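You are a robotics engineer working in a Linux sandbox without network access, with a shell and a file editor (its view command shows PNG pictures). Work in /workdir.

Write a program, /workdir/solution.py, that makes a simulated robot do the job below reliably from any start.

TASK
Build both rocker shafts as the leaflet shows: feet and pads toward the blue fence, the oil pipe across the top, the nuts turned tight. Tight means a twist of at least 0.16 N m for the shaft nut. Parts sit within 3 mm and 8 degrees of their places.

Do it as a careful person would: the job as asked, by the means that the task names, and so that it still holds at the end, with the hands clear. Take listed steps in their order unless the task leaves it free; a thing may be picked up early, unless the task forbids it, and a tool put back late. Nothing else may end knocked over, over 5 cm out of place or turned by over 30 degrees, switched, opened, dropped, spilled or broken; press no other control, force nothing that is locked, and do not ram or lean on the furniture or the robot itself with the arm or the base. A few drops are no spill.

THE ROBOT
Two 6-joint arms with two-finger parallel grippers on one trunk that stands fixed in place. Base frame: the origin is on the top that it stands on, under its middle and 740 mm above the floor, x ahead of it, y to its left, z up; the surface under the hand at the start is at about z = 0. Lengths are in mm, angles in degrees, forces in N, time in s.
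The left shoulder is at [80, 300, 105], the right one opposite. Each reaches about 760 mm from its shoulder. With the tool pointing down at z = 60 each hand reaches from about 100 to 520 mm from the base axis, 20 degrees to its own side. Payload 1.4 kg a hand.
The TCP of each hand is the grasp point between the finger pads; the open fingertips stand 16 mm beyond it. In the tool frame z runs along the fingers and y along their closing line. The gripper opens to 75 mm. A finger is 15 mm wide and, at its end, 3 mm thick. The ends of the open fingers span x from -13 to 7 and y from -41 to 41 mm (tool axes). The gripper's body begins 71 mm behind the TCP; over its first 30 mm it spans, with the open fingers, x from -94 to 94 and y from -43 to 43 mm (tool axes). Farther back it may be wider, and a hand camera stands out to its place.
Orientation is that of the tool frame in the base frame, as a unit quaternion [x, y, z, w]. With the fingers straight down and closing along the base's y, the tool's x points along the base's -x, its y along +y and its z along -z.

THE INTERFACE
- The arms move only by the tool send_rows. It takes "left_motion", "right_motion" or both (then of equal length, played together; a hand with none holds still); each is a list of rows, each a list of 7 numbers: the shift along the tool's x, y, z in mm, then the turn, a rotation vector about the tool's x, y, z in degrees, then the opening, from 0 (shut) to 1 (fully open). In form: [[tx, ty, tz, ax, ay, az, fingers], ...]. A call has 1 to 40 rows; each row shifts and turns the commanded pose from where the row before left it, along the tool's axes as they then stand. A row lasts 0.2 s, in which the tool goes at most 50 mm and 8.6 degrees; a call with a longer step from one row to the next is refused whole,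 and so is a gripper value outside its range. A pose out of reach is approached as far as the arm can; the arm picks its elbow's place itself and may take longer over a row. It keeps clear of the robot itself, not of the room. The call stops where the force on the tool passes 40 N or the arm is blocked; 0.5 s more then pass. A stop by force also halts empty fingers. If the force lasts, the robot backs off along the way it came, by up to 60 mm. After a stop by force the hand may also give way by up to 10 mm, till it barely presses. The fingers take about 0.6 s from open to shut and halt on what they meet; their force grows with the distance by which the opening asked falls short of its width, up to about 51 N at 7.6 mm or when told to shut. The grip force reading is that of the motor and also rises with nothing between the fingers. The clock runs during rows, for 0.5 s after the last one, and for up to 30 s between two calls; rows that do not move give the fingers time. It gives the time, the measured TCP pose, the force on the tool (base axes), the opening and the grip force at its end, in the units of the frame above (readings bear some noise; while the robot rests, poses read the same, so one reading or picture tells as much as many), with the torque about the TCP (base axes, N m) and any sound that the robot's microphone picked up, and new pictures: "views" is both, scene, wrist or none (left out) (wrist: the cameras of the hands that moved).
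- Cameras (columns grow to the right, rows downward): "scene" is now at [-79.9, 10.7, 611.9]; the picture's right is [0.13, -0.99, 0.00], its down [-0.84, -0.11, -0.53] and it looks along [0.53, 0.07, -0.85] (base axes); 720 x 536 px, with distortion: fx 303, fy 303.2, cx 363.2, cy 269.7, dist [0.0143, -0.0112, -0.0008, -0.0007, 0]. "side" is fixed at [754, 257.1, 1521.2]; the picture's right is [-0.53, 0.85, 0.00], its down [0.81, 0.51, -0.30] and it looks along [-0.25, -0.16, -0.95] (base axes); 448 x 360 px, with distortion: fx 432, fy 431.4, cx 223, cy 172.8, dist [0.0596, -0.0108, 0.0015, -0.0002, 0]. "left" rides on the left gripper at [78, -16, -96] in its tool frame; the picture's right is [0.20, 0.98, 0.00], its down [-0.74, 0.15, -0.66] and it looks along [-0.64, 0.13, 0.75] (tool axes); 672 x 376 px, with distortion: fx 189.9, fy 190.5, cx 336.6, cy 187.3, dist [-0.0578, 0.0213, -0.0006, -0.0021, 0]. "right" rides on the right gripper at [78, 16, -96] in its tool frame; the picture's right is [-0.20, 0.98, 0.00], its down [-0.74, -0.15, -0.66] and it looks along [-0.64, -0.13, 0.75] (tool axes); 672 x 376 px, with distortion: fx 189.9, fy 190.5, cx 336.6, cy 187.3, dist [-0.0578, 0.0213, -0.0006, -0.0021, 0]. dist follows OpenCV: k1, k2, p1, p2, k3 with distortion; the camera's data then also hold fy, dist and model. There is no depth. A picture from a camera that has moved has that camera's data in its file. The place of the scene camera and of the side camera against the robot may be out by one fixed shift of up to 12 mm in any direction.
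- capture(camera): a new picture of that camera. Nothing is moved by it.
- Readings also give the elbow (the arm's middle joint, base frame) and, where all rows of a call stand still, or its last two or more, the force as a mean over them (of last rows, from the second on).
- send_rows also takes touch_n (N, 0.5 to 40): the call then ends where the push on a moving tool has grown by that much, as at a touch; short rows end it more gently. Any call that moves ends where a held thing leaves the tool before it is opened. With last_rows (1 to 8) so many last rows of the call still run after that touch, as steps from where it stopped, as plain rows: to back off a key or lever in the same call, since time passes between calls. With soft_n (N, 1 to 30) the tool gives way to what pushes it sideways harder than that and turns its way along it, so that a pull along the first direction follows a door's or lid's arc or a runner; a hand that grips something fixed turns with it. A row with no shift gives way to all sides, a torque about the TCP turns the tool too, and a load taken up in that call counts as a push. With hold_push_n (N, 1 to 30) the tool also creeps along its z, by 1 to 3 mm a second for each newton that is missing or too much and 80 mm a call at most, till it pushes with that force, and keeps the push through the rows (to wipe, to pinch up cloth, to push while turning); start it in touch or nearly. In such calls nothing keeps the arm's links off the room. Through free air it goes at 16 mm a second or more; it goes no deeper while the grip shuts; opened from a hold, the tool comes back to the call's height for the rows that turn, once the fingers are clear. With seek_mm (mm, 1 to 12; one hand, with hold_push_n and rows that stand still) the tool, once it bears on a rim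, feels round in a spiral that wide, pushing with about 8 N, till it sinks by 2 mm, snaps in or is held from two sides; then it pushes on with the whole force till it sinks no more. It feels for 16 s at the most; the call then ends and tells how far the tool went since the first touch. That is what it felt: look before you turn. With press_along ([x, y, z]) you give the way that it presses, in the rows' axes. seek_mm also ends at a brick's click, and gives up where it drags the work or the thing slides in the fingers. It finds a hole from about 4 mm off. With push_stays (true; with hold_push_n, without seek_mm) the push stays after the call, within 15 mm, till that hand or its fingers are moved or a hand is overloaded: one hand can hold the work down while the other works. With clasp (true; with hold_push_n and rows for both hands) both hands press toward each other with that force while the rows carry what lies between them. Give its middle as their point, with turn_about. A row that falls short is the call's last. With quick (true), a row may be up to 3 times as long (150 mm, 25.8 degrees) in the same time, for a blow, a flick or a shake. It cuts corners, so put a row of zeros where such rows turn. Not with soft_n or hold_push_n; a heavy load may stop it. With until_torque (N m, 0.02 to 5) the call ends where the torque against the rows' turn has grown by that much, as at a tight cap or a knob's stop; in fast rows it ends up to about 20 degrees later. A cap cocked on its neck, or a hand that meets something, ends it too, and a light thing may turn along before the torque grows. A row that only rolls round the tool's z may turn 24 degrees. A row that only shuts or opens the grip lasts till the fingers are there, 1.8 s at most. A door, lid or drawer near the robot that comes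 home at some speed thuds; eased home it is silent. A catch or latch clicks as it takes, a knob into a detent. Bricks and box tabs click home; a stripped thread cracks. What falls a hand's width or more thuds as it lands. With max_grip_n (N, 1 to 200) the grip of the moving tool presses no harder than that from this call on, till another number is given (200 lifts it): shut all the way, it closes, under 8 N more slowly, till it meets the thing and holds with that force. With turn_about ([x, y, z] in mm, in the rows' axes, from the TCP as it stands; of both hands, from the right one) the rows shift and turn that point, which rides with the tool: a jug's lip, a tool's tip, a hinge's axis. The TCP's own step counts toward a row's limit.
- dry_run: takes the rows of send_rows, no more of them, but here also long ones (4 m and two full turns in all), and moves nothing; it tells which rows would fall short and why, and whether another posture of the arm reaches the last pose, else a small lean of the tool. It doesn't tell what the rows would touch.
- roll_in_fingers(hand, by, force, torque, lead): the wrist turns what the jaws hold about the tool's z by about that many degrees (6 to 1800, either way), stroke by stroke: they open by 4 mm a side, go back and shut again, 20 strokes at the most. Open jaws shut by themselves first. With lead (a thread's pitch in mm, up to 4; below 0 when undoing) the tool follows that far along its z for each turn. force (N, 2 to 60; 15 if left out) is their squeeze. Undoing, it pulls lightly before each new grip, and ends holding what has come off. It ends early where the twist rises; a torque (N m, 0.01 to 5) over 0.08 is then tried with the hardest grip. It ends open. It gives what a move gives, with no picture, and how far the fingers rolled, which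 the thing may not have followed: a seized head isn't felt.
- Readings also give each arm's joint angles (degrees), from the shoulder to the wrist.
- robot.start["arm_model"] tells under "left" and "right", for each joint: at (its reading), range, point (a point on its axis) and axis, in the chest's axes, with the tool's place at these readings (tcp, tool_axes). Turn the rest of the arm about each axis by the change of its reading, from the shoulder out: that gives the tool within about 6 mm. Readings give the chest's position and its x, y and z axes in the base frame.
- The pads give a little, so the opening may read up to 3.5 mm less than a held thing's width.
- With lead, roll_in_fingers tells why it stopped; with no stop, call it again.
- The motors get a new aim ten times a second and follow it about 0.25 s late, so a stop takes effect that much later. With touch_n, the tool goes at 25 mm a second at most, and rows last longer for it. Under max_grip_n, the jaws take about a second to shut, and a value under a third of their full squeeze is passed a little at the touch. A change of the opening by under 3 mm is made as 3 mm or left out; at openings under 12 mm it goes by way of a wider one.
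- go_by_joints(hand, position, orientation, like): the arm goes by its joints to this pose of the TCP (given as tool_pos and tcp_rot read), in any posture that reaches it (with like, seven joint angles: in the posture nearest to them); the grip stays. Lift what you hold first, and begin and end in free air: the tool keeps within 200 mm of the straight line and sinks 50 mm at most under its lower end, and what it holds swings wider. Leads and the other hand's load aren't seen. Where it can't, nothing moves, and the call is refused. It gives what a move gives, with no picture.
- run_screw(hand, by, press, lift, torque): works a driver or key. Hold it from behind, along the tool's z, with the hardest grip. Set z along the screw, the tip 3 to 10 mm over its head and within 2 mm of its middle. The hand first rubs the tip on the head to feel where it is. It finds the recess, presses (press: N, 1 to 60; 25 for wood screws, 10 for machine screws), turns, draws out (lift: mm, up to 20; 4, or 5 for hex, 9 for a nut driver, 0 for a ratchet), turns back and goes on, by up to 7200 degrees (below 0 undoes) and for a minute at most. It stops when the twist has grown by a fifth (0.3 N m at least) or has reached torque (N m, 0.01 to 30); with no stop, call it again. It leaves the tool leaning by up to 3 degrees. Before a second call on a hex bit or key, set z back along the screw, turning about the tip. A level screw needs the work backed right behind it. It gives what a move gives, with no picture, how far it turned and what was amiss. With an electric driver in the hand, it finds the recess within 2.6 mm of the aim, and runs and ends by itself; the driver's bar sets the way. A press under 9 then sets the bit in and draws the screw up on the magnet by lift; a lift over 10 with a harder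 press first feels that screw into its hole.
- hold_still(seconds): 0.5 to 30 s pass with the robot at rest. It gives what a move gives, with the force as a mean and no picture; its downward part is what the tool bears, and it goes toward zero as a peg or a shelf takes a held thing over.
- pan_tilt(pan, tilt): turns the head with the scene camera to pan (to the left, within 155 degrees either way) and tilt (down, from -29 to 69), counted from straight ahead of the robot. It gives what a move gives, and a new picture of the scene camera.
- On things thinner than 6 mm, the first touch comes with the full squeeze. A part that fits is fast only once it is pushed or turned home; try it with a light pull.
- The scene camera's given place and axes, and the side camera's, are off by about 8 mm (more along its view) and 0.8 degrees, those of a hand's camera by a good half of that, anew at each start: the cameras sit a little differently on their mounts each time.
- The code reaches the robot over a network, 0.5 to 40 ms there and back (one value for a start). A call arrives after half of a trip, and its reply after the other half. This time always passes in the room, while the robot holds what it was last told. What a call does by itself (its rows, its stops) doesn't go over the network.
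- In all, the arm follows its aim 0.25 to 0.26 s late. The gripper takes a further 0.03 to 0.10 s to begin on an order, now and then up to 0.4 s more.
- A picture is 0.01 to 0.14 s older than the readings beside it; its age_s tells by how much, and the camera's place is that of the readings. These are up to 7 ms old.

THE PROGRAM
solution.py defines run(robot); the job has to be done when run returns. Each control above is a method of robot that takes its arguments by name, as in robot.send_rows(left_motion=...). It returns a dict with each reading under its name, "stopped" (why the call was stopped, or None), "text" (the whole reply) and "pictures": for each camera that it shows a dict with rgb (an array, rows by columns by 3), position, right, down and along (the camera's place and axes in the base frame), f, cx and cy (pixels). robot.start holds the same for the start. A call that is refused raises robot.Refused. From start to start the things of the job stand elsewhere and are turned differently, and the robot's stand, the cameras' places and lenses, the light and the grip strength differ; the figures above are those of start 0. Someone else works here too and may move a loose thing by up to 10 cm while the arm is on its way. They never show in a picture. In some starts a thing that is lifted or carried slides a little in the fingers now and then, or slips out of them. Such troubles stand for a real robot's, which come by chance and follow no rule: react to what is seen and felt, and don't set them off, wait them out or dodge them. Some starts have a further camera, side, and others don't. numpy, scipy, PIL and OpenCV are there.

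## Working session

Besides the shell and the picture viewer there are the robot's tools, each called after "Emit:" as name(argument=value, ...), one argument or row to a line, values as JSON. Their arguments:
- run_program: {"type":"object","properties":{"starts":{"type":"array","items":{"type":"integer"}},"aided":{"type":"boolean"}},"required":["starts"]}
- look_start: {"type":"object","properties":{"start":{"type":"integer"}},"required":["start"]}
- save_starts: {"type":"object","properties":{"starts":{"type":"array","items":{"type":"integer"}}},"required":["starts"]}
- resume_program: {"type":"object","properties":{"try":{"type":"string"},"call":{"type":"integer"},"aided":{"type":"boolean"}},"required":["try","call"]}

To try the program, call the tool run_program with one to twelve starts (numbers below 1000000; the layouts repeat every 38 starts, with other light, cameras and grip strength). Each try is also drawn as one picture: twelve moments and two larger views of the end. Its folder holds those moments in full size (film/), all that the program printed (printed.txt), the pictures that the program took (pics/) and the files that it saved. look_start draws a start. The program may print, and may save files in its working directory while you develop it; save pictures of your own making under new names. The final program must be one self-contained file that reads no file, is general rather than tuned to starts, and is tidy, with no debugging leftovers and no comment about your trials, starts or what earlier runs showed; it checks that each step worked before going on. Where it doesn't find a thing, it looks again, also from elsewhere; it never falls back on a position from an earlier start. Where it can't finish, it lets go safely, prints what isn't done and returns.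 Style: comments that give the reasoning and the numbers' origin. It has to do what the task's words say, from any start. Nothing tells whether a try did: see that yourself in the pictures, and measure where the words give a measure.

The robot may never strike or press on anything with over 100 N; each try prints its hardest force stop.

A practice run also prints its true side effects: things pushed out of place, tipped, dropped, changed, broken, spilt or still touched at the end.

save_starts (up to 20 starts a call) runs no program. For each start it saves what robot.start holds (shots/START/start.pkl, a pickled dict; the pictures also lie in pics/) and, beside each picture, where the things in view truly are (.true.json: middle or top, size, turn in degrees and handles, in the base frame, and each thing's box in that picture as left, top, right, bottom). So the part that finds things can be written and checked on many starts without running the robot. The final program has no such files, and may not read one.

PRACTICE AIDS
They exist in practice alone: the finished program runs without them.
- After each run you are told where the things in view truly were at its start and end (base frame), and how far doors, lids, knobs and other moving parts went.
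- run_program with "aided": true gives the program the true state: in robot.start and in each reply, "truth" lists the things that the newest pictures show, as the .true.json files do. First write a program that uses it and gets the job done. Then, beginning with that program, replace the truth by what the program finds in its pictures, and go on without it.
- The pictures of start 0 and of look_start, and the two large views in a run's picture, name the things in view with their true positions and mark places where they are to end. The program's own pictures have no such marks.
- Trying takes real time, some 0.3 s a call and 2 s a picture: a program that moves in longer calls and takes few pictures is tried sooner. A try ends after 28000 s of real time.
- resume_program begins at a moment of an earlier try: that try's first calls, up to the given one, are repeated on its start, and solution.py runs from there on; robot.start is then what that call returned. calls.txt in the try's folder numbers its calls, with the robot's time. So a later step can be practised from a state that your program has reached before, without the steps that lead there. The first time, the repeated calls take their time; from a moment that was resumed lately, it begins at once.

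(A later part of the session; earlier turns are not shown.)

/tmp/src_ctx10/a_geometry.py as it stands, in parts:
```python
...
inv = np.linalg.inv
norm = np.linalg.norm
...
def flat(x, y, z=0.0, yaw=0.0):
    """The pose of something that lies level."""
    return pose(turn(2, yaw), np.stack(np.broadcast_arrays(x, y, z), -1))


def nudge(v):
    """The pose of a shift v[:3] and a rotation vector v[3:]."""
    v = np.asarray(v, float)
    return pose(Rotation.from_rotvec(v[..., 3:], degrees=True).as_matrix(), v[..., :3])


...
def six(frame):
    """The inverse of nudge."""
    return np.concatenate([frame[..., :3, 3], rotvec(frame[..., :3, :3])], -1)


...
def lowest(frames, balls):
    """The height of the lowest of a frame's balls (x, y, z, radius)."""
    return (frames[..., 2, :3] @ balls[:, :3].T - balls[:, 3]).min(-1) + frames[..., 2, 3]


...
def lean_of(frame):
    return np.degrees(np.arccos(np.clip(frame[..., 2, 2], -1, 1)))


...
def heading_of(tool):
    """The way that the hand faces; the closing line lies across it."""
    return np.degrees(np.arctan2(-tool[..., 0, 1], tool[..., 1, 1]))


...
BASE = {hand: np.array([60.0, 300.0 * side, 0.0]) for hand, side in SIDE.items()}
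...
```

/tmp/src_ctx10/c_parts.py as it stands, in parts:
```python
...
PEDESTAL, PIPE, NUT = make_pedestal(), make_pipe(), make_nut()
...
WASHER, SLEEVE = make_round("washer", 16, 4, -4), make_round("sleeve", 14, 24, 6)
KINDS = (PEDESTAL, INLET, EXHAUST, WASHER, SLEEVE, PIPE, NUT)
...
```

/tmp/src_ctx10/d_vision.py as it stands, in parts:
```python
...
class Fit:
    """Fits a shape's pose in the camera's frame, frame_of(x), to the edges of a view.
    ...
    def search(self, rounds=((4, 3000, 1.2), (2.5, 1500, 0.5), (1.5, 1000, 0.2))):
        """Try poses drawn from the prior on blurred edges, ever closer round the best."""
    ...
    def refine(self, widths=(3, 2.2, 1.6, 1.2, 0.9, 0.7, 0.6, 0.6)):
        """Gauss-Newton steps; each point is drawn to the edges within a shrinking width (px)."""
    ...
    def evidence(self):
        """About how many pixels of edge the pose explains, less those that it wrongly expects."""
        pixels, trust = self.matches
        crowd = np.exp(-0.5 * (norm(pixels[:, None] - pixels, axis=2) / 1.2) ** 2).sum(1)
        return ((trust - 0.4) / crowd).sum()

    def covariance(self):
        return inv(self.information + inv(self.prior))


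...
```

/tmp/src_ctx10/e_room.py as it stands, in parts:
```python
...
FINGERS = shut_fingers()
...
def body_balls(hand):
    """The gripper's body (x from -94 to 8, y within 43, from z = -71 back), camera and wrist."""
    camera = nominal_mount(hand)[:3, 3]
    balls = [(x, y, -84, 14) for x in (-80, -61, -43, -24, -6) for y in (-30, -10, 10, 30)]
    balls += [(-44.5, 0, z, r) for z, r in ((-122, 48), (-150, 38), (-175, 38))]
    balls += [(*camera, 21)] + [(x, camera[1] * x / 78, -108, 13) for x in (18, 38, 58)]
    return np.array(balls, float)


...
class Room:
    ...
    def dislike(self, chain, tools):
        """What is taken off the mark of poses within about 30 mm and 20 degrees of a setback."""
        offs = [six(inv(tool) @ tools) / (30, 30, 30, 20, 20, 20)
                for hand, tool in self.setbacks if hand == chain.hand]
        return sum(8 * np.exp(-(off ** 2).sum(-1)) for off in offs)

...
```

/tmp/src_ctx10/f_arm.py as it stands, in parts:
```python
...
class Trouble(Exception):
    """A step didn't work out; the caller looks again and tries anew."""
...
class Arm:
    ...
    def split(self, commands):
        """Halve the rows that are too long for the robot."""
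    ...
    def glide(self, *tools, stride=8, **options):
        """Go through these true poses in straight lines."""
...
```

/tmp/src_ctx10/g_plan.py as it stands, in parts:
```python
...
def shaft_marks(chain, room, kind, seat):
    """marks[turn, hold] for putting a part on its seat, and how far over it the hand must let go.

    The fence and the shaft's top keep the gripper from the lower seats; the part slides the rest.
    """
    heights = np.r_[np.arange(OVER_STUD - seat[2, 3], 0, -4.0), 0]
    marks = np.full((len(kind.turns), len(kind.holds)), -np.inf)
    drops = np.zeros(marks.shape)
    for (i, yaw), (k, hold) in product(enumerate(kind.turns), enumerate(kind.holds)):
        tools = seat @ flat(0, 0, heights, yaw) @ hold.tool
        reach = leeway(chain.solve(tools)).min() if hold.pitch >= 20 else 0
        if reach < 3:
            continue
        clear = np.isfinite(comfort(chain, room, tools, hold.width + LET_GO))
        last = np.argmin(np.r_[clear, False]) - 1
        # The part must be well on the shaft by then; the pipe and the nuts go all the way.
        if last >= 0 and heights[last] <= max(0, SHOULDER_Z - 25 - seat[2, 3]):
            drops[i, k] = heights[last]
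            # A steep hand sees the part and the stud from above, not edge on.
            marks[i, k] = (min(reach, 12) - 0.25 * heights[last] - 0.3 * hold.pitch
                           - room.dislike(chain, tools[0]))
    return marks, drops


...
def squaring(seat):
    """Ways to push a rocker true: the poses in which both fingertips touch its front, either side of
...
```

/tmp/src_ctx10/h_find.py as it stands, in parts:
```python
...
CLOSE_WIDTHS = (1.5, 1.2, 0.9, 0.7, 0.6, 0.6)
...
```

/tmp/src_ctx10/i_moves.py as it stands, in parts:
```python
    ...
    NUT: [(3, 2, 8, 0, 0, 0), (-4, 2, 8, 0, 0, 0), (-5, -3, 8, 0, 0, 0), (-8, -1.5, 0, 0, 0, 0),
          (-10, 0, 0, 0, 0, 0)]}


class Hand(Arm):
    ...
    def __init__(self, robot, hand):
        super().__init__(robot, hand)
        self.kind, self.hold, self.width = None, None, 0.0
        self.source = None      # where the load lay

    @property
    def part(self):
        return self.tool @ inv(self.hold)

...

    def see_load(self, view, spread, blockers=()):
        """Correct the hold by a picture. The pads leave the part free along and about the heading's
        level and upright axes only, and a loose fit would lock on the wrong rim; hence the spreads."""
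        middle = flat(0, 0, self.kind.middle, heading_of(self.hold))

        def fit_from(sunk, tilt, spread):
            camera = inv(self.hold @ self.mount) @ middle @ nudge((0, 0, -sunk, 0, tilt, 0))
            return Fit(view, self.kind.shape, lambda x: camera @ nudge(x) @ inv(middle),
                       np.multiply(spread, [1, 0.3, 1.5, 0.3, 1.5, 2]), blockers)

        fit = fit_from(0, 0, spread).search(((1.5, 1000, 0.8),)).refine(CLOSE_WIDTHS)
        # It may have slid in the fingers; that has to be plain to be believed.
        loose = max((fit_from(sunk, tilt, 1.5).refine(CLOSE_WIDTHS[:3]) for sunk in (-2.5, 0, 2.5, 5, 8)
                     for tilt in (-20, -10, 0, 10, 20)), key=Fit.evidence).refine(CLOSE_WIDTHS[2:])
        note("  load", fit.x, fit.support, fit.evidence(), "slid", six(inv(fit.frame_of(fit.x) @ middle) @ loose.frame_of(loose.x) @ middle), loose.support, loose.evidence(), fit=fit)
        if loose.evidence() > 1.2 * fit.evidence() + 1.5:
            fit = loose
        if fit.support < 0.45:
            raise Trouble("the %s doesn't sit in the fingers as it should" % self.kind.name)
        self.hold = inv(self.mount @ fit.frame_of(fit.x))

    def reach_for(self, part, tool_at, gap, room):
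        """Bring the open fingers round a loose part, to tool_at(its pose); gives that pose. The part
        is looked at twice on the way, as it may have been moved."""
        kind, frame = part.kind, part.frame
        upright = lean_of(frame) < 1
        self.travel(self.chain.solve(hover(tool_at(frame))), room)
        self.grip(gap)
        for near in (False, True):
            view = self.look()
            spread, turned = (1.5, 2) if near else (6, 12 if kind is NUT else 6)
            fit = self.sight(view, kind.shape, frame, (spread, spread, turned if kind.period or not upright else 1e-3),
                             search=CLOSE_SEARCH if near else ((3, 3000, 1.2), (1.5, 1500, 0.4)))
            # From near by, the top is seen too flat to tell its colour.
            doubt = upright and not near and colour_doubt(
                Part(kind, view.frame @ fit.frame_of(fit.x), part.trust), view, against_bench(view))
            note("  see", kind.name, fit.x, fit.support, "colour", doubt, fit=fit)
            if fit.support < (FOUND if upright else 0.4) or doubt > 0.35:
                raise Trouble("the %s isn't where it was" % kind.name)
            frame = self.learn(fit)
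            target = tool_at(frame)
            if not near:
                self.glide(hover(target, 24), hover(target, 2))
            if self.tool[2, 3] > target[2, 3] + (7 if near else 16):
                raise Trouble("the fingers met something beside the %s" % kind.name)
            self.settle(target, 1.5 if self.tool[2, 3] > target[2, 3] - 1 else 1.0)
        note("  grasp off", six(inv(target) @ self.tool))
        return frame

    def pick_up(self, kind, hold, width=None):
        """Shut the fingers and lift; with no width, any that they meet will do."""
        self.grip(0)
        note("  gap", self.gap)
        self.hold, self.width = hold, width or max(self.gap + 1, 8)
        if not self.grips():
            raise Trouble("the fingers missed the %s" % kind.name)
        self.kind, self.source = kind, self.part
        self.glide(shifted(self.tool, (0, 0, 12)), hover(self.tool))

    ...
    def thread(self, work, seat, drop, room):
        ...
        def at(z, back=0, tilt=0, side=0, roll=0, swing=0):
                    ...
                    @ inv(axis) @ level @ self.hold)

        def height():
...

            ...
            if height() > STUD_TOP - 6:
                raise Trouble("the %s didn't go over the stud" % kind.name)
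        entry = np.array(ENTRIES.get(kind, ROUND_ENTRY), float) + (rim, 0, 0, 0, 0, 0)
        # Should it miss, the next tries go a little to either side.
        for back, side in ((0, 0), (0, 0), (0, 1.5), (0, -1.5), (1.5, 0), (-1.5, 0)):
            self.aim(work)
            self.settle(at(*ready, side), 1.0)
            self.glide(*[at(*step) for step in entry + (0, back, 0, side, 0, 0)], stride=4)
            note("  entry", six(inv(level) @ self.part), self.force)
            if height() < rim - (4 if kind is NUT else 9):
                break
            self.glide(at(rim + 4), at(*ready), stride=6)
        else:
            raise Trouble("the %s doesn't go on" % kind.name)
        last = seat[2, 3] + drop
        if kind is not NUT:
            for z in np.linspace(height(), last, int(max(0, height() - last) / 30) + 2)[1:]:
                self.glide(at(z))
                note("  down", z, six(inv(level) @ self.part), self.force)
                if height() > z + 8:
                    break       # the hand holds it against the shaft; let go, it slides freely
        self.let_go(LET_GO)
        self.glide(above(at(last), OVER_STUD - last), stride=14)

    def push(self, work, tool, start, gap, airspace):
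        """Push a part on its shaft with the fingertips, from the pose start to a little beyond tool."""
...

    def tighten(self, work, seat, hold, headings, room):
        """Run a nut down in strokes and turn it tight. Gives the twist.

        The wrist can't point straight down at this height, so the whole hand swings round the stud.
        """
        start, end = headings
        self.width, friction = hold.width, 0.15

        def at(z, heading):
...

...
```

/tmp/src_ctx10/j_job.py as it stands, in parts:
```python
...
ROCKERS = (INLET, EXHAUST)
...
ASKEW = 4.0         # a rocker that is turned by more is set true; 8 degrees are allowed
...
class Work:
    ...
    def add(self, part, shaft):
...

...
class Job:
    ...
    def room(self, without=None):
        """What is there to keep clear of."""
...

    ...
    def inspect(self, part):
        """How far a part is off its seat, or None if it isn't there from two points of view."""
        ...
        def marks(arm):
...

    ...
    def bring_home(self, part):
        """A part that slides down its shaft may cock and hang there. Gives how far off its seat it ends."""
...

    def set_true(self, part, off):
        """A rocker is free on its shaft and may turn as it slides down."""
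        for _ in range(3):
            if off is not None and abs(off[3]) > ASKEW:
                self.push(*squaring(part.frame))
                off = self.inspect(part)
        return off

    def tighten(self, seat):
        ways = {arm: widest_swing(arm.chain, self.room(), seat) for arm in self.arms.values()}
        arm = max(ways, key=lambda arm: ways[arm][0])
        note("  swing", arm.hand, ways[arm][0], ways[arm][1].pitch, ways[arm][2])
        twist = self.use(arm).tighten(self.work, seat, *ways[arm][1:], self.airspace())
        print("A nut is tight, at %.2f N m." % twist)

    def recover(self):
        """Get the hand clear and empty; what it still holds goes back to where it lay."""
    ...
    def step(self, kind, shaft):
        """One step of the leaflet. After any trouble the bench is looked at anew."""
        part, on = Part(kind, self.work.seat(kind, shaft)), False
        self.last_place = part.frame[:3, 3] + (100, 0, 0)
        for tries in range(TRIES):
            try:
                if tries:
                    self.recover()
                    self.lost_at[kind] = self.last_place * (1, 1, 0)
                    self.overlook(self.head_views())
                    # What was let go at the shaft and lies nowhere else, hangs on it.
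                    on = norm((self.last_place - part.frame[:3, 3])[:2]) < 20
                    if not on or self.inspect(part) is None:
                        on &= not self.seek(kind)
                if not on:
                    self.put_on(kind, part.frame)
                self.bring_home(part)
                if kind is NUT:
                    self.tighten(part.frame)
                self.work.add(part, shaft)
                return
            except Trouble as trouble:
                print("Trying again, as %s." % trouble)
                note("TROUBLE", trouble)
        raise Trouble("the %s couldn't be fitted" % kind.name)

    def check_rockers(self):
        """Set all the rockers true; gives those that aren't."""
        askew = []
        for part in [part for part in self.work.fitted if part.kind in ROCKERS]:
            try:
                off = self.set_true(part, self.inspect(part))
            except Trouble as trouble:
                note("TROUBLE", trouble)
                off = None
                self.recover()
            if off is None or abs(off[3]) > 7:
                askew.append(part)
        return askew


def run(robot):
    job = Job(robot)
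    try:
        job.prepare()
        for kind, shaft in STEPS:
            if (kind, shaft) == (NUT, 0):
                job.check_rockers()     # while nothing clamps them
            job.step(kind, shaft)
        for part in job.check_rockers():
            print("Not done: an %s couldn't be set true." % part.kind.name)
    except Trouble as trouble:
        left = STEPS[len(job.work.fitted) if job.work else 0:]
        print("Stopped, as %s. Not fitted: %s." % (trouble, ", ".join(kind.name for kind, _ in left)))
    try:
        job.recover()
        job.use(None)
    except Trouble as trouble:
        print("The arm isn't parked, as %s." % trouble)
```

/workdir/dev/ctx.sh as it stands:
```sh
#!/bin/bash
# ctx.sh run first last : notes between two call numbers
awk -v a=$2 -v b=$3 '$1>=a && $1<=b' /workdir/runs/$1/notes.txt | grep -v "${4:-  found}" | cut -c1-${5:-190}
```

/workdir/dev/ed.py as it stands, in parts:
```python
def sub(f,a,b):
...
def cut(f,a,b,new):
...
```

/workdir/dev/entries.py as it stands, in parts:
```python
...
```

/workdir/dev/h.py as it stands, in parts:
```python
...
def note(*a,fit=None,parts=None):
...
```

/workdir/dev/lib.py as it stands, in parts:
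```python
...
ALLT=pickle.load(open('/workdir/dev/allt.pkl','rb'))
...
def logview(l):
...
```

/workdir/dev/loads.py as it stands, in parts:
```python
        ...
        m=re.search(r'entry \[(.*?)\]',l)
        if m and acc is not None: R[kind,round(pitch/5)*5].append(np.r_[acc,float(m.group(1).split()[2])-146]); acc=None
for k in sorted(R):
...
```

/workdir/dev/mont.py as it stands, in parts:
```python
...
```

```bash
cd /workdir/dev; export PYTHONPATH=/workdir/dev; python /tmp/p.py; sed -i 's/if m and acc is not None: R\[kind/if m and acc is not None and kind: R[kind/' loads.py; python loads.py 024; python entries.py 024
```

```text
('exhaust rocker', 20) 2 mean [  0.5  -0.3  -0.2   0.4  -0.9  -1.2 -23.1] sd [0.  0.  0.  0.  0.1 0.2 0.9]
('exhaust rocker', 25) 2 mean [  0.8   0.3  -0.5   0.1  -1.4  -0.2 -22.4] sd [0.5 0.  0.3 0.2 0.5 1.  1.2]
('exhaust rocker', 30) 8 mean [  0.2  -0.2   0.2   0.1  -0.5   0.4 -22.6] sd [0.4 0.2 0.3 0.1 0.4 1.3 1.2]
('exhaust rocker', 35) 1 mean [  0.   -0.1   0.2   0.3  -0.1   0.6 -22.1] sd [0. 0. 0. 0. 0. 0. 0.]
('exhaust rocker', 40) 11 mean [ -0.7  -0.1  -0.    0.    0.8   1.  -19.7] sd [0.9 0.3 1.  0.2 1.3 1.7 4.1]
('inlet rocker', 25) 1 mean [  0.3   0.3   0.   -0.2  -0.9   0.8 -22.4] sd [0. 0. 0. 0. 0. 0. 0.]
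('inlet rocker', 30) 12 mean [ -0.   -0.2   0.3   0.1  -0.1   0.  -21.9] sd [0.7 0.2 0.5 0.2 0.3 0.4 1. ]
('inlet rocker', 35) 2 mean [ -0.2  -0.2   0.2   0.   -0.3  -0.6 -22.5] sd [0.3 0.  0.5 0.2 0.4 0.1 0.2]
('inlet rocker', 40) 12 mean [ -0.8  -0.3  -0.1  -0.    0.8   0.7 -21.2] sd [0.8 0.2 0.7 0.1 1.1 1.  3.4]
('nut', 20) 9 mean [ 0.3 -0.1  0.2  0.  -0.2 -0.1 24.7] sd [0.4 0.2 0.3 0.  0.7 0.5 0.7]
('nut', 25) 6 mean [ 0.3 -0.1 -0.3  0.   0.4 -0.2 24. ] sd [0.2 0.1 0.6 0.  1.4 0.3 1.2]
('nut', 30) 3 mean [ 0.9  0.1 -0.3  0.   4.2 -0.1 23.8] sd [0.8 0.2 0.4 0.  2.2 0.4 0.3]
('nut', 35) 1 mean [-0.8  0.1 -0.5  0.   5.7 -0.5 24.3] sd [0. 0. 0. 0. 0. 0. 0.]
('nut', 40) 1 mean [ 0.7  0.1 -0.2  0.   5.3  0.2 25.6] sd [0. 0. 0. 0. 0. 0. 0.]
('pedestal', 20) 16 mean [  0.4  -0.1   0.    0.   -0.6   0.6 -19.2] sd [0.4 0.2 0.3 0.1 0.4 1.  2.1]
('pedestal', 25) 18 mean [  0.6  -0.1   0.3  -0.    0.3   0.8 -19. ] sd [0.6 0.2 1.4 0.1 0.6 1.2 3.1]
('pedestal', 30) 6 mean [  0.7   0.   -0.7   0.    0.7  -0.4 -17.8] sd [0.6 0.1 1.  0.  0.7 0.6 4.9]
('pedestal', 35) 7 mean [  0.2  -0.1  -0.2   0.    0.7   0.2 -20.5] sd [0.4 0.1 0.5 0.1 0.3 0.7 1.6]
('pedestal', 40) 5 mean [ -0.4   0.    0.4   0.    1.5  -0.9 -22. ] sd [0.6 0.1 0.2 0.1 0.7 0.4 5.2]
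('pipe', 20) 4 mean [-0.1 -0.4  0.5 -0.1  0.3 -0.1 10.2] sd [0.5 0.3 0.2 0.1 0.3 0.3 0.7]
('pipe', 30) 1 mean [-0.9 -0.1 -0.2 -0.1  0.1  0.  11.5] sd [0. 0. 0. 0. 0. 0. 0.]
('pipe', 35) 1 mean [-0.5  0.1  0.7 -0.3 -0.1 -0.3 11.8] sd [0. 0. 0. 0. 0. 0. 0.]
('pipe', 40) 5 mean [-0.5  0.1  0.8 -0.  -0.3  0.1 10. ] sd [0.5 0.3 0.7 0.3 0.6 0.3 1.1]
('sleeve', 20) 6 mean [  0.3   0.2   0.5   0.    2.1   0.  -16.9] sd [0.3 0.1 0.9 0.1 0.7 0.  1.5]
[[  0.6   0.    0.5   0.1   0.7  -0.2]
 [  2.2  -0.1   0.4  -0.1  -0.4   0.8]
 [  1.6   2.6   0.8   2.3   2.6   2.7]
 [-18.  -16.6 -19.3 -17.4 -15.8 -14.5]]
('sleeve', 25) 10 mean [ -0.5   0.    0.4   0.    3.2   0.  -13.8] sd [0.6 0.1 0.8 0.1 1.  0.1 2.7]
[[  0.1  -1.   -0.6  -0.8  -0.9  -0.6  -0.9   1.1  -0.3  -0.7]
 [  0.3   0.5   0.8   0.9   0.5   0.8   1.   -1.8   0.5   0.7]
 [  2.5   3.1   4.1   2.2   2.7   3.    4.    5.5   2.3   2.8]
 [-16.8 -12.7 -10.8 -18.9 -14.2 -14.1 -10.7 -10.4 -15.9 -13.2]]
('sleeve', 30) 4 mean [ -1.   -0.1   0.7   0.1   3.2  -0.1 -13.5] sd [0.6 0.1 0.4 0.1 1.  0.1 3.3]
[[ -1.   -0.2  -0.8  -1.9]
 [  1.1   0.    0.6   0.9]
 [  2.8   4.8   2.3   2.9]
 [-13.4  -8.8 -18.  -13.7]]
('sleeve', 35) 4 mean [-1.2 -0.   0.6  0.2  5.  -0.1 -9.1] sd [0.3 0.2 1.  0.1 1.1 0.1 4.2]
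[[ -1.5  -1.3  -1.3  -0.8]
 [  1.3  -1.1   1.2   0.8]
 [  6.1   5.1   3.2   5.6]
 [ -6.2  -6.1 -16.4  -7.9]]
('sleeve', 40) 2 mean [ -1.6  -0.2   0.4   0.1   3.4   0.  -13. ] sd [0.8 0.1 0.3 0.1 0.9 0.  2.9]
[[ -2.4  -0.8]
 [  0.1   0.7]
 [  4.3   2.4]
 [-10.2 -15.9]]
('sleeve', 45) 1 mean [  0.    0.1   0.1   0.2   3.8  -0.2 -10.2] sd [0. 0. 0. 0. 0. 0. 0.]
[[  0. ]
 [  0.1]
 [  3.8]
 [-10.2]]
('washer', 20) 8 mean [  0.9   0.   -0.3   0.   -0.8   0.  -18.6] sd [0.1 0.1 0.4 0.1 1.1 0.  0.5]
('washer', 25) 17 mean [  1.   -0.   -0.4   0.   -0.2   0.  -18. ] sd [0.3 0.1 0.6 0.1 1.1 0.  1.1]
('washer', 30) 10 mean [  0.8  -0.   -0.2   0.    0.3   0.  -17.1] sd [0.4 0.1 0.2 0.1 0.7 0.  1. ]
('washer', 35) 3 mean [  0.5   0.1   0.2   0.    0.3   0.  -14.9] sd [0.4 0.1 0.2 0.  0.5 0.  4.1]
('washer', 40) 13 mean [  0.3  -0.1  -0.    0.    0.9  -0.  -15.8] sd [0.3 0.2 0.3 0.1 0.7 0.  2.1]
washer 51 [(-20, 2), (-19, 11), (-18, 13), (-17, 11), (-16, 10), (-15, 2), (-10, 1), (-9, 1)]
    [(-10.0, 0, '026/76'), (-9.1, 0, '026/94')]
pedestal 55 [(-28, 1), (-25, 1), (-24, 1), (-23, 1), (-22, 2), (-21, 7), (-20, 20), (-19, 12), (-18, 2), (-16, 1), (-14, 1), (-13, 3), (-7, 3)]
    [(-7.0, 0, '030/115'), (-6.7, 1, '030/115'), (-6.8, 0, '030/122')]
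inlet rocker 27 [(-24, 2), (-23, 6), (-22, 11), (-21, 5), (-20, 2), (-10, 1)]
    [(-10.3, 0, '030/133')]
exhaust rocker 24 [(-25, 1), (-24, 4), (-23, 2), (-22, 8), (-21, 6), (-20, 1), (-12, 1), (-10, 1)]
    [(-10.3, 0, '026/81')]
sleeve 41 [(-19, 2), (-18, 2), (-17, 3), (-16, 4), (-14, 4), (-13, 3), (-11, 2), (-10, 3), (-9, 5), (-8, 4), (-7, 5), (-6, 4)]
    [(-8.8, 0, '026/77'), (-9.3, 1, '026/77'), (-10.8, 0, '026/80'), (-6.2, 0, '026/81'), (-6.4, 1, '026/81'), (-6.2, 2, '026/81'), (-7.0, 3, '026/81'), (-7.1, 4, '026/81'), (-9.3, 5, '026/81'), (-6.1, 0, '026/84'), (-7.4, 1, '026/84'), (-6.8, 2, '026/84'), (-6.8, 3, '026/84'), (-7.6, 4, '026/84'), (-8.7, 5, '026/84'), (-10.2, 0, '026/84'), (-10.7, 0, '030/115'), (-10.2, 0, '030/115'), (-7.9, 0, '030/119'), (-8.0, 1, '030/119'), (-8.5, 2, '030/119'), (-9.1, 3, '030/119'), (-10.4, 0, '030/131')]
pipe 11 [(-21, 3), (-20, 4), (-19, 2), (-18, 2)]
    []
nut 20 [(-8, 1), (-7, 3), (-6, 7), (-5, 7), (-4, 2)]
    [(-4.5, 0, '026/94'), (-4.9, 0, '026/94'), (-4.4, 0, '026/99'), (-4.9, 0, '030/131'), (-4.7, 0, '030/143')]
```

```bash
cd /workdir/dev; export OMP_NUM_THREADS=1; cat > t31.py <<'EOF'
from lib import *
import lib
# first load picture of each sleeve / nut: tight tilt against loose
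for run in sorted(glob.glob('../runs/026_*')+glob.glob('../runs/030_*')):
    L=pickle.load(open(run+'/log.pkl','rb'))['log']; last=None
    for i,l in enumerate(L):
        k=l.get('kind')
        if k in ('sleeve','nut') and last!=k and 'load' in l['tag']:
            kind=[x for x in KINDS if x.name==k][0]; view=logview(l); hold=l['hold']; mount=l['mount']
            middle=flat(0,0,kind.middle,heading_of(hold))
            def fit_from(sunk,tilt,spread):
                camera=inv(hold@mount)@middle@nudge((0,0,-sunk,0,tilt,0))
                return Fit(view,kind.shape,lambda x:camera@nudge(x)@inv(middle),spread)
            a=fit_from(0,0,1.5*np.array([1,.3,1.5,.3,.3,2])).search(((1.5,1000,0.8),)).refine(CLOSE_WIDTHS)
            b=fit_from(0,0,1.5*np.array([1,.3,1.5,.3,5,2])).search(((1.5,1000,0.3),)).refine(CLOSE_WIDTHS)
            print(run[8:],i,k,'pitch %.0f'%(180-lean_of(hold)),'tight',a.x[[0,2,4]],'%.1f %.2f'%(a.evidence(),a.support),'loose',b.x[[0,2,4]],'%.1f'%b.evidence(),'sd',np.sqrt(np.diag(b.covariance()))[[0,2,4]])
        if l['cam']!='scene': last=k
EOF
python t31.py
```

```text
026_start76 70 sleeve pitch 25 tight [0.23 0.3  0.09] 13.9 0.78 loose [0.12 0.32 2.47] 14.3 sd [0.99 0.5  1.  ]
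026_start76 76 sleeve pitch 30 tight [-0.26  0.79  0.16] 14.1 0.83 loose [-0.86  1.13  3.6 ] 13.9 sd [1.1  0.47 1.03]
026_start76 140 nut pitch 30 tight [ 0.86 -0.07  0.17] 8.4 0.70 loose [ 0.3   0.14 11.75] 8.0 sd [1.28 0.54 1.44]
026_start76 169 nut pitch 25 tight [ 0.35  0.17 -0.06] 8.9 0.70 loose [ 0.52 -0.93  5.7 ] 8.8 sd [1.28 0.68 1.61]
026_start77 77 sleeve pitch 25 tight [-0.46  0.25  0.1 ] 12.5 0.77 loose [-0.77  0.5   2.81] 13.3 sd [1.01 0.49 1.02]
026_start77 106 sleeve pitch 30 tight [-0.19  0.05  0.13] 7.1 0.60 loose [ 0.17 -0.9   6.83] 11.0 sd [0.96 0.42 0.98]
026_start77 205 nut pitch 20 tight [ 0.19  0.55 -0.05] 6.5 0.62 loose [ 0.31  0.63 -1.74] 6.7 sd [1.18 0.76 2.08]
026_start80 67 sleeve pitch 20 tight [ 0.4   2.5  -0.01] 11.7 0.76 loose [0.21 2.8  3.44] 12.2 sd [1.03 0.65 1.14]
026_start80 73 sleeve pitch 25 tight [-0.01  0.34  0.11] 13.0 0.80 loose [-0.52  0.75  3.96] 12.9 sd [1.07 0.56 1.05]
026_start80 182 nut pitch 20 tight [0.3  0.02 0.04] 6.2 0.62 loose [-0.01 -0.13 12.33] 6.4 sd [1.22 0.86 1.88]
026_start80 195 nut pitch 35 tight [-0.19 -0.62  0.15] 10.7 0.74 loose [-0.54 -0.43  7.01] 9.2 sd [1.16 0.42 1.32]
026_start81 91 sleeve pitch 30 tight [ 0.23 -0.09  0.15] 14.5 0.83 loose [-0.24  0.07  3.91] 14.8 sd [0.99 0.4  0.93]
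026_start81 97 sleeve pitch 35 tight [0.08 0.82 0.39] 10.0 0.72 loose [-1.08  1.29  5.59] 11.9 sd [1.11 0.36 0.96]
026_start81 219 nut pitch 20 tight [ 0.13  0.03 -0.04] 11.3 0.76 loose [ 0.5  -0.84  3.44] 10.4 sd [1.15 0.77 1.81]
026_start81 249 nut pitch 25 tight [ 0.08 -0.03 -0.06] 10.5 0.73 loose [ 0.46 -0.97  4.31] 10.2 sd [1.21 0.67 1.67]
026_start84 102 sleeve pitch 25 tight [-0.4   0.83  0.09] 14.1 0.81 loose [-0.55  0.84  1.82] 14.4 sd [1.02 0.53 1.05]
026_start84 108 sleeve pitch 35 tight [-0.24  0.71  0.37] 11.3 0.77 loose [-0.99  0.85  4.41] 12.5 sd [1.03 0.3  0.89]
026_start84 126 sleeve pitch 40 tight [-1.14 -0.42  0.37] 11.2 0.79 loose [-2.26  0.21  4.89] 8.9 sd [1.09 0.23 0.88]
026_start94 60 sleeve pitch 26 tight [ 0.01 -0.43  0.09] 9.4 0.66 loose [-0.14 -0.47  4.64] 10.4 sd [0.97 0.55 1.11]
026_start94 76 sleeve pitch 25 tight [-0.19  0.47 -0.02] 14.1 0.80 loose [-0.32  0.66  3.16] 14.3 sd [0.98 0.55 1.03]
026_start94 154 nut pitch 40 tight [ 0.54 -0.43  0.19] 11.4 0.81 loose [ 0.18 -0.08  7.3 ] 8.6 sd [1.28 0.4  1.41]
026_start94 176 nut pitch 25 tight [ 0.14  0.2  -0.03] 11.5 0.77 loose [ 0.34 -0.65  4.2 ] 11.0 sd [1.15 0.71 1.74]
026_start99 98 sleeve pitch 30 tight [-1.02  0.39  0.17] 13.9 0.85 loose [-1.29  0.5   2.02] 14.5 sd [1.05 0.43 0.99]
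026_start99 120 sleeve pitch 20 tight [ 0.18  0.16 -0.02] 11.0 0.72 loose [0.28 0.02 2.58] 11.2 sd [0.99 0.61 1.16]
026_start99 206 nut pitch 30 tight [ 1.33 -0.39  0.18] 9.1 0.79 loose [0.53 0.08 8.1 ] 8.1 sd [1.31 0.52 1.51]
026_start99 221 nut pitch 20 tight [1.06 0.73 0.  ] 7.5 0.69 loose [ 0.68  0.78 10.82] 7.9 sd [1.25 0.74 1.67]
030_start115 78 sleeve pitch 25 tight [-0.23  0.64  0.14] 11.3 0.74 loose [-0.72  0.99  3.71] 12.4 sd [1.08 0.51 1.04]
030_start115 85 sleeve pitch 45 tight [-0.04  0.65  0.57] 9.2 0.86 loose [-0.69  0.64  3.15] 8.3 sd [1.1  0.18 0.85]
030_start115 166 nut pitch 25 tight [ 0.59 -0.77  0.11] 6.4 0.62 loose [ 0.24 -0.39 10.57] 7.3 sd [1.3  0.64 1.54]
030_start119 70 sleeve pitch 35 tight [-0.36  0.75  0.26] 12.9 0.83 loose [-0.94  0.98  2.77] 13.8 sd [0.99 0.34 0.9 ]
030_start119 76 sleeve pitch 35 tight [0.55 0.07 0.48] 11.0 0.76 loose [-0.42  0.33  5.24] 12.7 sd [1.1  0.37 0.98]
030_start119 173 nut pitch 20 tight [ 0.35  0.2  -0.04] 9.7 0.73 loose [ 0.57 -0.62  8.83] 8.1 sd [1.11 0.81 1.91]
030_start119 190 nut pitch 25 tight [ 0.23 -1.16  0.02] 10.1 0.71 loose [-0.35 -1.06 11.46] 9.4 sd [1.16 0.72 1.57]
030_start128 73 sleeve pitch 20 tight [0.38 0.51 0.01] 11.6 0.74 loose [0.39 0.52 4.29] 11.5 sd [0.94 0.59 1.06]
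030_start128 79 sleeve pitch 20 tight [ 0.12 -0.01 -0.01] 12.1 0.76 loose [0.05 0.23 3.71] 12.8 sd [0.93 0.59 1.05]
030_start128 163 nut pitch 20 tight [-0.07  0.07 -0.06] 10.9 0.73 loose [ 0.32 -1.15  4.88] 9.3 sd [1.11 0.77 1.84]
030_start128 176 nut pitch 30 tight [-0.24  0.28 -0.04] 10.7 0.73 loose [-0.26 -0.21 10.12] 10.0 sd [1.17 0.56 1.46]
030_start131 90 sleeve pitch 25 tight [ 1.14 -0.07  0.1 ] 11.8 0.75 loose [0.84 0.07 3.77] 13.3 sd [0.98 0.52 1.02]
030_start131 101 sleeve pitch 20 tight [ 0.64 -0.43  0.01] 14.3 0.81 loose [ 0.53 -0.28  3.03] 14.1 sd [0.94 0.6  1.07]
030_start131 176 nut pitch 20 tight [ 0.11  0.2  -0.06] 8.9 0.70 loose [ 0.21 -0.2  12.32] 7.9 sd [1.16 0.77 1.65]
030_start131 194 nut pitch 20 tight [ 0.3   0.24 -0.02] 10.1 0.74 loose [0.47 0.37 9.86] 8.1 sd [1.17 0.76 1.67]
030_start133 72 sleeve pitch 25 tight [-0.09  0.05 -0.04] 14.9 0.82 loose [-0.27  0.28  2.82] 14.8 sd [0.99 0.48 1.  ]
030_start133 86 sleeve pitch 40 tight [-0.43  0.4   0.14] 9.5 0.73 loose [-0.55  0.29  4.09] 7.9 sd [1.09 0.24 0.95]
030_start143 93 sleeve pitch 25 tight [-0.45  0.55  0.07] 10.8 0.73 loose [-0.72  0.72  2.77] 11.2 sd [1.08 0.54 1.08]
030_start143 99 sleeve pitch 20 tight [-0.01  0.77  0.06] 10.7 0.71 loose [-0.21  0.95  2.04] 10.6 sd [1.   0.63 1.17]
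030_start143 183 nut pitch 20 tight [ 0.61  0.25 -0.03] 8.2 0.68 loose [ 0.1  -0.16 14.71] 7.2 sd [1.24 0.8  1.69]
030_start143 196 nut pitch 25 tight [ 0.18 -0.35 -0.07] 9.3 0.73 loose [ 0.41 -1.49  6.4 ] 8.8 sd [1.25 0.7  1.77]
```

```bash
cd /workdir/dev; cat > /tmp/q.py <<'EOF'
import glob,re,numpy as np
for f in sorted(glob.glob('/workdir/runs/0[23]*_start*/notes.txt')):
    kind=None
    for l in open(f):
        m=re.search(r' plan ([a-z ]+) \[',l)
        if m: kind=m.group(1)
        m=re.search(r'load \[(.*?)\] (\S+) (\S+) slid \[(.*?)\] (\S+) (\S+)',l)
        if m:
            x=np.array(m.group(1).split(),float); e0,e1=float(m.group(3)),float(m.group(6))
            if e1>1.2*e0+1.5 or abs(x[2])>2.5 or float(m.group(2))<0.5: print(f[14:-10],kind,l.strip()[:150])
EOF
python /tmp/q.py
```

```text
026_start80 sleeve 269 p67    load [ 0.4 -0.   2.7  0.1  1.5 -0. ] 0.76 11.68 slid [-0.4 -0.   0.3  0.   0.3 -0. ] 0.78 12.07
030_start122 pedestal 86 p28    load [ 0.5 -0.   5.3 -0.   0.1  1.1] 0.39 -0.18 slid [ -1.2  -0.1 -13.3  -0.4 -22.4   0.2] 0.48 3.47
030_start122 pedestal 88 p29    load [-0.1 -0.1  0.2  0.1 -0.4 -0. ] 0.39 -1.24 slid [-1.9 -0.1 -9.3  0.1 21.2  1.1] 0.68 15.09
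030_start122 pedestal 101 p31    load [-0.1 -0.1 -0.2 -0.  -1.5 -0.4] 0.65 13.25 slid [-0.4 -0.1  1.9 -0.1 -5.4  3.3] 0.77 19.68
030_start143 nut 898 p198   load [-0.  -0.  -0.2 -0.   0.6 -0.2] 0.59 5.15 slid [-0.4 -0.1 -0.1 -0.1 11.1 -0.4] 0.72 8.01
```

```bash
cd /workdir/dev; export PYTHONPATH=/workdir/dev; cat > /tmp/p.py <<'EOF'
from ed import *
f='src/i_moves.py'
cut(f,'    def see_load(self','    def reach_for(','''    def see_load(self, view, spread, blockers=()):
        """Correct the hold by a picture. The pads leave the part free along and about the heading's
        level and upright axes only, and a loose fit would lock on the wrong rim; hence the spreads."""
        kind = self.kind
        middle = flat(0, 0, kind.middle, heading_of(self.hold))
        # The top of a short upright tube is seen too flat to tell its tilt; it hangs straight anyway.
        give, tilts = (0.3, (0,)) if kind in (SLEEVE, NUT) else (1.5, (-20, -10, 0, 10, 20))

        def fit_from(sunk, tilt, spread):
            camera = inv(self.hold @ self.mount) @ middle @ nudge((0, 0, -sunk, 0, tilt, 0))
            return Fit(view, kind.shape, lambda x: camera @ nudge(x) @ inv(middle),
                       np.multiply(spread, [1, 0.3, 1.5, 0.3, give, 2]), blockers)

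        fit = fit_from(0, 0, spread).search(((1.5, 1000, 0.8),)).refine(CLOSE_WIDTHS)
        # It may have slid in the fingers; that has to be plain to be believed.
        depth = kind.discs[:, 3].max() - lowest(self.hold, FINGERS)
        loose = max((fit_from(sunk, tilt, 1.5).refine(CLOSE_WIDTHS[:3]) for sunk in np.arange(-2.5, depth + 3, 2.5)
                     for tilt in tilts), key=Fit.evidence).refine(CLOSE_WIDTHS[2:])
        note("  load", fit.x, fit.support, fit.evidence(), "slid", six(inv(fit.frame_of(fit.x) @ middle) @ loose.frame_of(loose.x) @ middle), loose.support, loose.evidence(), fit=fit)
        if loose.evidence() > 1.2 * fit.evidence() + 1.5:
            fit = loose
        if fit.support < 0.45:
            raise Trouble("the %s doesn't sit in the fingers as it should" % kind.name)
        self.hold = inv(self.mount @ fit.frame_of(fit.x))
        # Held by its last few millimetres, or far from the planned lean, it had better be taken anew.
        if (lowest(self.hold, FINGERS) > lowest(self.first_hold, FINGERS) + 7
                or lean_of(self.hold @ inv(self.first_hold)) > 12):
            raise Trouble("the %s has slid in the fingers" % kind.name)

''')
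sub(f,'''        self.source = None      # where the load lay
''','''        self.source, self.first_hold = None, None       # where the load lay, and how it was taken
''')
sub(f,'self.kind, self.source = kind, self.part','self.kind, self.source, self.first_hold = kind, self.part, hold')
sub(f,'''            note("  entry", six(inv(level) @ self.part), self.force)
            if height() < rim - (4 if kind is NUT else 9):
                break
''','''            note("  entry", six(inv(level) @ self.part), self.force)
            if not on_stud and rim - 12 < height() < rim - 3:     # it is on, but cocked: rock it free
                self.glide(*[at(rim - 18, 0, tilt, 0, roll) for tilt, roll in ROCKING], stride=8)
                note("  rocked", six(inv(level) @ self.part), self.force)
            if height() < rim - (9 if kind.period in (180, 360) else 3.5):
                break
''')
sub(f,'int(max(0, height() - last) / 30) + 2)[1:]:','int(max(0, height() - last) / 24) + 2)[1:]:')
sub(f,'''          (-10, 0, 0, 0, 0, 0)]}
''','''          (-10, 0, 0, 0, 0, 0)]}
ROCKING = [(-5, 0), (0, 3), (4, 0), (0, -3), (0, 0)]    # tilt and roll
''')
EOF
python /tmp/p.py; grep -n "entry" ../runs/026_start94/notes.txt ../runs/030_start143/notes.txt ../runs/030_start115/notes.txt | tail -30; ./ctx.sh 030_start115 0 2000 | grep -n -B12 -A6 "entry.* 139\.[0-9]" | head -60
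```

```text
../runs/030_start143/notes.txt:241: 325 p89    entry [ -0.6   0.7 123.5  -0.1  -0.4   0. ] [ 0.9 -1.3  1.5]
../runs/030_start143/notes.txt:259: 351 p95    entry [  1.    2.3 132.8   0.3  -1.4   0.5] [3.5 0.1 4.8]
../runs/030_start143/notes.txt:277: 377 p101   entry [  1.9  -0.1 131.5  -0.1  -1.1   0. ] [ 3.7 -2.1  4.3]
../runs/030_start143/notes.txt:317: 438 p113   entry [  0.1   0.6 125.7  -0.5   0.4  -0.6] [4.3 2.4 1.2]
../runs/030_start143/notes.txt:348: 491 p123   entry [ -0.9   0.1 123.9  -0.4  -0.3   0.7] [ 3.7 -0.7  0.2]
../runs/030_start143/notes.txt:365: 519 p129   entry [  0.8  -1.9 128.7   0.   -0.6  -0.6] [4.1 2.3 2.5]
../runs/030_start143/notes.txt:382: 546 p135   entry [ -1.1   0.6 127.   -0.2  -0.2   0.7] [ 4.7 -0.6  1.9]
../runs/030_start143/notes.txt:421: 595 p147   entry [ -2.3  -0.5 126.8  -0.1   0.1   0.4] [4.7 0.9 2.8]
../runs/030_start143/notes.txt:460: 640 p159   entry [ -0.3   0.1 131.5   1.2  -0.    0.5] [ 1.5 -1.6  4.5]
../runs/030_start143/notes.txt:491: 695 p169   entry [ -1.7   0.3 156.2   0.1  -0.   -0.4] [4.1 0.9 2.3]
../runs/030_start143/notes.txt:536: 761 p185   entry [  0.2  -0.4 171.4  -0.   -1.   -0. ] [ 4.8 -0.2  4.6]
../runs/030_start143/notes.txt:589: 900 p198   entry [ -2.8   1.3 171.1   0.2  -0.7   0.9] [ 1.8 -0.5  4.8]
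../runs/030_start115/notes.txt:68:  78 p28    entry [  0.4   0.9 127.4  -0.1  -0.4   0.5] [ 4.  -4.2  1. ]
../runs/030_start115/notes.txt:102: 132 p42    entry [ -1.   -0.  125.6   0.3   0.2   0.1] [ 1.8 -0.1  1.2]
../runs/030_start115/notes.txt:120: 163 p48    entry [  3.    0.1 130.5   0.7  -0.9  -0.1] [4. 7. 3.]
../runs/030_start115/notes.txt:138: 188 p54    entry [  1.3   1.  130.2   0.1  -1.    0. ] [5.3 3.8 2.3]
../runs/030_start115/notes.txt:170: 240 p64    entry [ -0.9   0.7 124.   -0.3  -0.4   0.2] [ 5.  -3.1  1. ]
../runs/030_start115/notes.txt:202: 294 p74    entry [  1.9   2.4 125.1  -0.2  -0.2  -0.4] [4.8 4.8 0.8]
../runs/030_start115/notes.txt:220: 326 p80    entry [  1.7  -2.6 135.3  -0.3  -1.3  -0.8] [ 2.9 -1.8  6. ]
../runs/030_start115/notes.txt:240: 364 p87    entry [ -1.1   2.5 135.8   0.8  -1.3   0.2] [2.8 3.3 3.8]
../runs/030_start115/notes.txt:271: 414 p97    entry [ -2.2   0.6 123.4  -0.4  -0.1   0.5] [ 4.7 -4.4  1.2]
../runs/030_start115/notes.txt:302: 458 p107   entry [ -0.7   3.4 125.2   0.3  -0.    0.2] [ 4.4 -5.4  1.9]
../runs/030_start115/notes.txt:319: 487 p113   entry [  2.4  -0.3 131.   -0.2  -0.9   0.6] [4.6 6.9 2.5]
../runs/030_start115/notes.txt:336: 511 p119   entry [  0.1  -0.8 129.3   0.   -0.4  -0.2] [4.8 4.6 3.9]
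../runs/030_start115/notes.txt:375: 569 p131   entry [ -1.1   1.6 127.8   0.3   0.1   0.6] [ 4.3 -3.5  2.1]
../runs/030_start115/notes.txt:414: 622 p143   entry [  1.1   0.2 139.    1.5  -0.6  -0. ] [ 3.  -3.6  5.8]
../runs/030_start115/notes.txt:417: 626 p144   entry [  1.9  -0.4 139.3   1.4  -0.5  -0.2] [ 3.1 -2.8  6.1]
../runs/030_start115/notes.txt:420: 633 p145   entry [  2.   -1.  132.9   0.5  -0.8  -0.3] [ 4.3 -4.4  4.4]
../runs/030_start115/notes.txt:437: 665 p151   entry [ -1.   -1.  155.7  -0.8   0.5  -0.1] [ 5.  -3.6  3.5]
../runs/030_start115/notes.txt:485: 737 p168   entry [  2.4   1.6 169.5  -0.1  -1.3   0.6] [ 5.  -3.1  4.3]
362- 606 p139   see pedestal [-0.   0.  -0.   0.   0.  -0.   1.3 -0.3 -0. ] 0.61 colour 0.00
363- 608 p140   see pedestal [ 0.2  0.1 -0.1 -0.  -0.   0.   0.1  0.8 -0.4] 0.60 colour False
364- 609 p140   grasp off [-0.3  0.2 -1.4  0.  -0.2  0. ]
365- 610 p140   gap 32.80
366- 612 p141   load [ 0.8  0.1 -0.1 -0.   1.  -0.9] 0.60 9.06 slid [-0.  -0.   0.  -0.   0.   0.1] 0.60 8.91
367- 614 p142   load [ 0.4 -0.  -0.2  0.   0.2 -0.2] 0.57 7.49 slid [ 0.3 -0.  -0.1  0.  -0.  -0.1] 0.57 7.55
368- 614 p142   fixture [ 0.3 -0.2 -0.3  0.2 -0.1  0.2] 0.64 154
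369- 620 p143   load [-0.2 -0.1  0.2 -0.  -0.4 -0.4] 0.63 10.54 slid [-0.2 -0.1  0.1 -0.   0.  -0.3] 0.62 10.19
370- 620 p143   fixture [-0.4  1.6  0.6 -0.1 -0.1  0. ] 0.64 153
371- 622 p143   entry [  1.1   0.2 139.    1.5  -0.6  -0. ] [ 3.  -3.6  5.8]
372- 624 p144   load [-0.3  0.   0.1 -0.  -0.2 -0. ] 0.62 10.06 slid [-0.2  0.   0.1 -0.   0.   0. ] 0.62 10.01
373- 624 p144   fixture [ 0.3 -0.6  0.   0.1 -0.   0.1] 0.63 153
374: 626 p144   entry [  1.9  -0.4 139.3   1.4  -0.5  -0.2] [ 3.1 -2.8  6.1]
375- 628 p145   load [-0.3 -0.   0.2 -0.  -0.   0.4] 0.61 9.42 slid [-0.3 -0.   0.1 -0.   0.   0.1] 0.61 9.60
376- 628 p145   fixture [ 0.3 -0.2  0.1  0.  -0.   0.1] 0.64 154
377- 633 p145   entry [  2.   -1.  132.9   0.5  -0.8  -0.3] [ 4.3 -4.4  4.4]
378- 634 p145   down 126.00 [  0.6   0.8 130.9   0.5  -0.7  -0.1] [-1.2  1.8  3.9]
379- 637 p145 lookout left 1.13 0.00
380- 639 p146   fixture [-0.2  0.4 -0.3 -0.1  0.   0. ] 0.59 158
```

```bash
cd /workdir/dev; export PYTHONPATH=/workdir/dev; cat > /tmp/p.py <<'EOF'
from ed import *
sub('src/i_moves.py','int(max(0, height() - last) / 24) + 2)[1:]:','int(max(0, height() - last) / 30) + 2)[1:]:')
sub('src/e_room.py','''    balls += [(-44.5, 0, z, r)''','''    balls += [(x, 0, -76, 12) for x in range(-78, 0, 14)]       # the fingers' drive, between them
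    balls += [(-44.5, 0, z, r)''')
sub('src/g_plan.py','''            # A steep hand sees the part and the stud from above, not edge on.
            marks[i, k] = (min(reach, 12) - 0.25 * heights[last] - 0.3 * hold.pitch
                           - room.dislike(chain, tools[0]))''','''            # A steep hand sees the part and the stud from above, not edge on. A rocker that is held
            # aslant brushes the fingers as it falls, and turns.
            marks[i, k] = (min(reach, 12) - 0.25 * heights[last] - 0.3 * hold.pitch
                           - 1.5 * hold.awkward ** 2 * (heights[last] > 0) - room.dislike(chain, tools[0]))''')
f='src/j_job.py'
cut(f,'    def set_true(self','    def tighten(self','''    def set_true(self, part, off):
        """A rocker is free on its shaft and may turn as it slides down. Tells whether it ends true."""
        for _ in range(4):
            try:
                off = self.inspect(part) if off is None else off
                if off is None or abs(off[3]) <= ASKEW:
                    break
                self.push(*squaring(part.frame))
                off = self.inspect(part)
            except Trouble as trouble:
                note("TROUBLE", trouble)
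                self.recover()
        return off is not None and abs(off[3]) < 7

''')
sub(f,'''                self.bring_home(part)
                if kind is NUT:
                    self.tighten(part.frame)
                self.work.add(part, shaft)
                return
            except Trouble as trouble:
                print("Trying again, as %s." % trouble)
                note("TROUBLE", trouble)
        raise Trouble("the %s couldn't be fitted" % kind.name)
''','''                off = self.bring_home(part)
                if kind is NUT:
                    self.tighten(part.frame)
                break
            except Trouble as trouble:
                print("Trying again, as %s." % trouble)
                note("TROUBLE", trouble)
        else:
            raise Trouble("the %s couldn't be fitted" % kind.name)
        self.work.add(part, shaft)
        if kind in ROCKERS:     # now, as the parts over it will be in the way
            self.set_true(part, off)
''')
cut(f,'        askew = []\n','\n\ndef run(','''        return [part for part in self.work.fitted if part.kind in ROCKERS and not self.set_true(part, None)]
''')
EOF
python /tmp/p.py; cat t25.py t12.py; python - <<'EOF'
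from lib import *
for s in (11,19,1):
    print(s,[(t['name'][:7],np.round(t['centre'][:2]).tolist(),round(t['yaw']),round(min(norm(np.array(t['centre'][:2])-b[:2]) for b in BASE.values()))) for t in ALLT[s] if min(norm(np.array(t['centre'][:2])-b[:2]) for b in BASE.values())>600 or s==1 and 'nut' in t['name']])
EOF
```

```text
# why is a part out of reach? (kinematic, fresh layout)
exec(open("/workdir/dev/lib.py").read())
for f in ('h','sim'): exec(compile(open(f'/workdir/dev/{f}.py').read(),f+'.py','exec'))
def setup(S):
    r=Sim(start(S)); blind(S); j=Job(Spy(r)); j.prepare(); return j
if __name__=='__main__':
    S=int(sys.argv[1]); kind={k.name[:3]:k for k in KINDS}[sys.argv[2]]; j=setup(S)
    print('fixture',j.work.fixture[:2,3],yaw_of(j.work.fixture))
    for p in [p for p in j.bench.parts if p.kind is kind]:
        P=Pinches(p); print(p.frame[:2,3],yaw_of(p.frame).round(),'to_large',j.bench.look_up(j.bench.to_large,p.frame[None,:3,3]))
        for a in j.arms.values():
            T=p.frame@P.tools; q=a.chain.solve(T); ok=(leeway(q)>2)&(leeway(a.chain.solve(hover(T)))>2); room=j.room(p); s='%s %d reach %d'%(a.hand,len(T),ok.sum())
            if ok.any():
                for nm,rm in (('robot',Room([])),('big',Room([],room.big)),('work',Room(j.work.blocks())),('all',room)):
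                    s+=' %s %d'%(nm,np.isfinite(visit_marks(a.chain,rm,T[ok],P.gaps[ok])).sum())
            print('   ',s)
exec(open("/workdir/dev/lib.py").read())
for f in ('h','sim'): exec(compile(open(f'/workdir/dev/{f}.py').read(),f+'.py','exec'))
S=int(sys.argv[1]); r=Sim(start(S)); blind(S); t=time.time(); snap=lambda j:note('SNAP',len(j.work.fitted))
def save(**k): open(f'/tmp/notes{S}.txt','w').write('\n'.join(NOTES))
if len(sys.argv)>2: exec(sys.argv[2])
run(r); print(S,'robot s',round(r.t),'calls',len(CALLS),'rows',r.rows,'pics',r.pics,'cpu',round(time.time()-t),'staged',sum('  shift' in n for n in NOTES))Traceback (most recent call last):
  File "<stdin>", line 1, in <module>
  File "/workdir/dev/lib.py", line 2, in <module>
    for _f in sorted(glob.glob('/workdir/src/[a-y]_*.py')): exec(compile(open(_f).read(),_f,'exec'))
                                                            ~~~~^^^^^^^^^^^^^^^^^^^^^^^^^^^^^^^^^^^^
  File "/workdir/src/a_geometry.py", line 7, in <module>
    import cv2
ModuleNotFoundError: No module named 'cv2'
```

```bash
cd /workdir/dev; echo $PYTHONPATH; python - <<'EOF'
from lib import *
for s in (11,19,1):
    print(s,[(t['name'][:7],np.round(t['centre'][:2]).tolist(),round(t['yaw']),round(min(norm(np.array(t['centre'][:2])-b[:2]) for b in BASE.values()))) for t in ALLT[s] if min(norm(np.array(t['centre'][:2])-b[:2]) for b in BASE.values())>600 or s==1 and 'nut' in t['name']])
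EOF
ls ../shots/11/pics ../shots/19/pics
```

```text
11 [('inlet r', [775.0, 584.0], -14, 769), ('shaft n', [613.0, 561.0], 51, 611)]
19 [('exhaust', [754.0, 337.0], -90, 695)]
1 [('spacer ', [659.0, -108.0], 68, 629), ('shaft n', [490.0, -49.0], 14, 498)]
../shots/11/pics:
000_left.json
000_left.png
000_left.true.json
000_right.json
000_right.png
000_right.true.json
000_scene.json
000_scene.png
000_scene.true.json
000_side.json
000_side.png
000_side.true.json

../shots/19/pics:
000_left.json
000_left.png
000_left.true.json
000_right.json
000_right.png
000_right.true.json
000_scene.json
000_scene.png
000_scene.true.json
000_side.json
000_side.png
000_side.true.json
```

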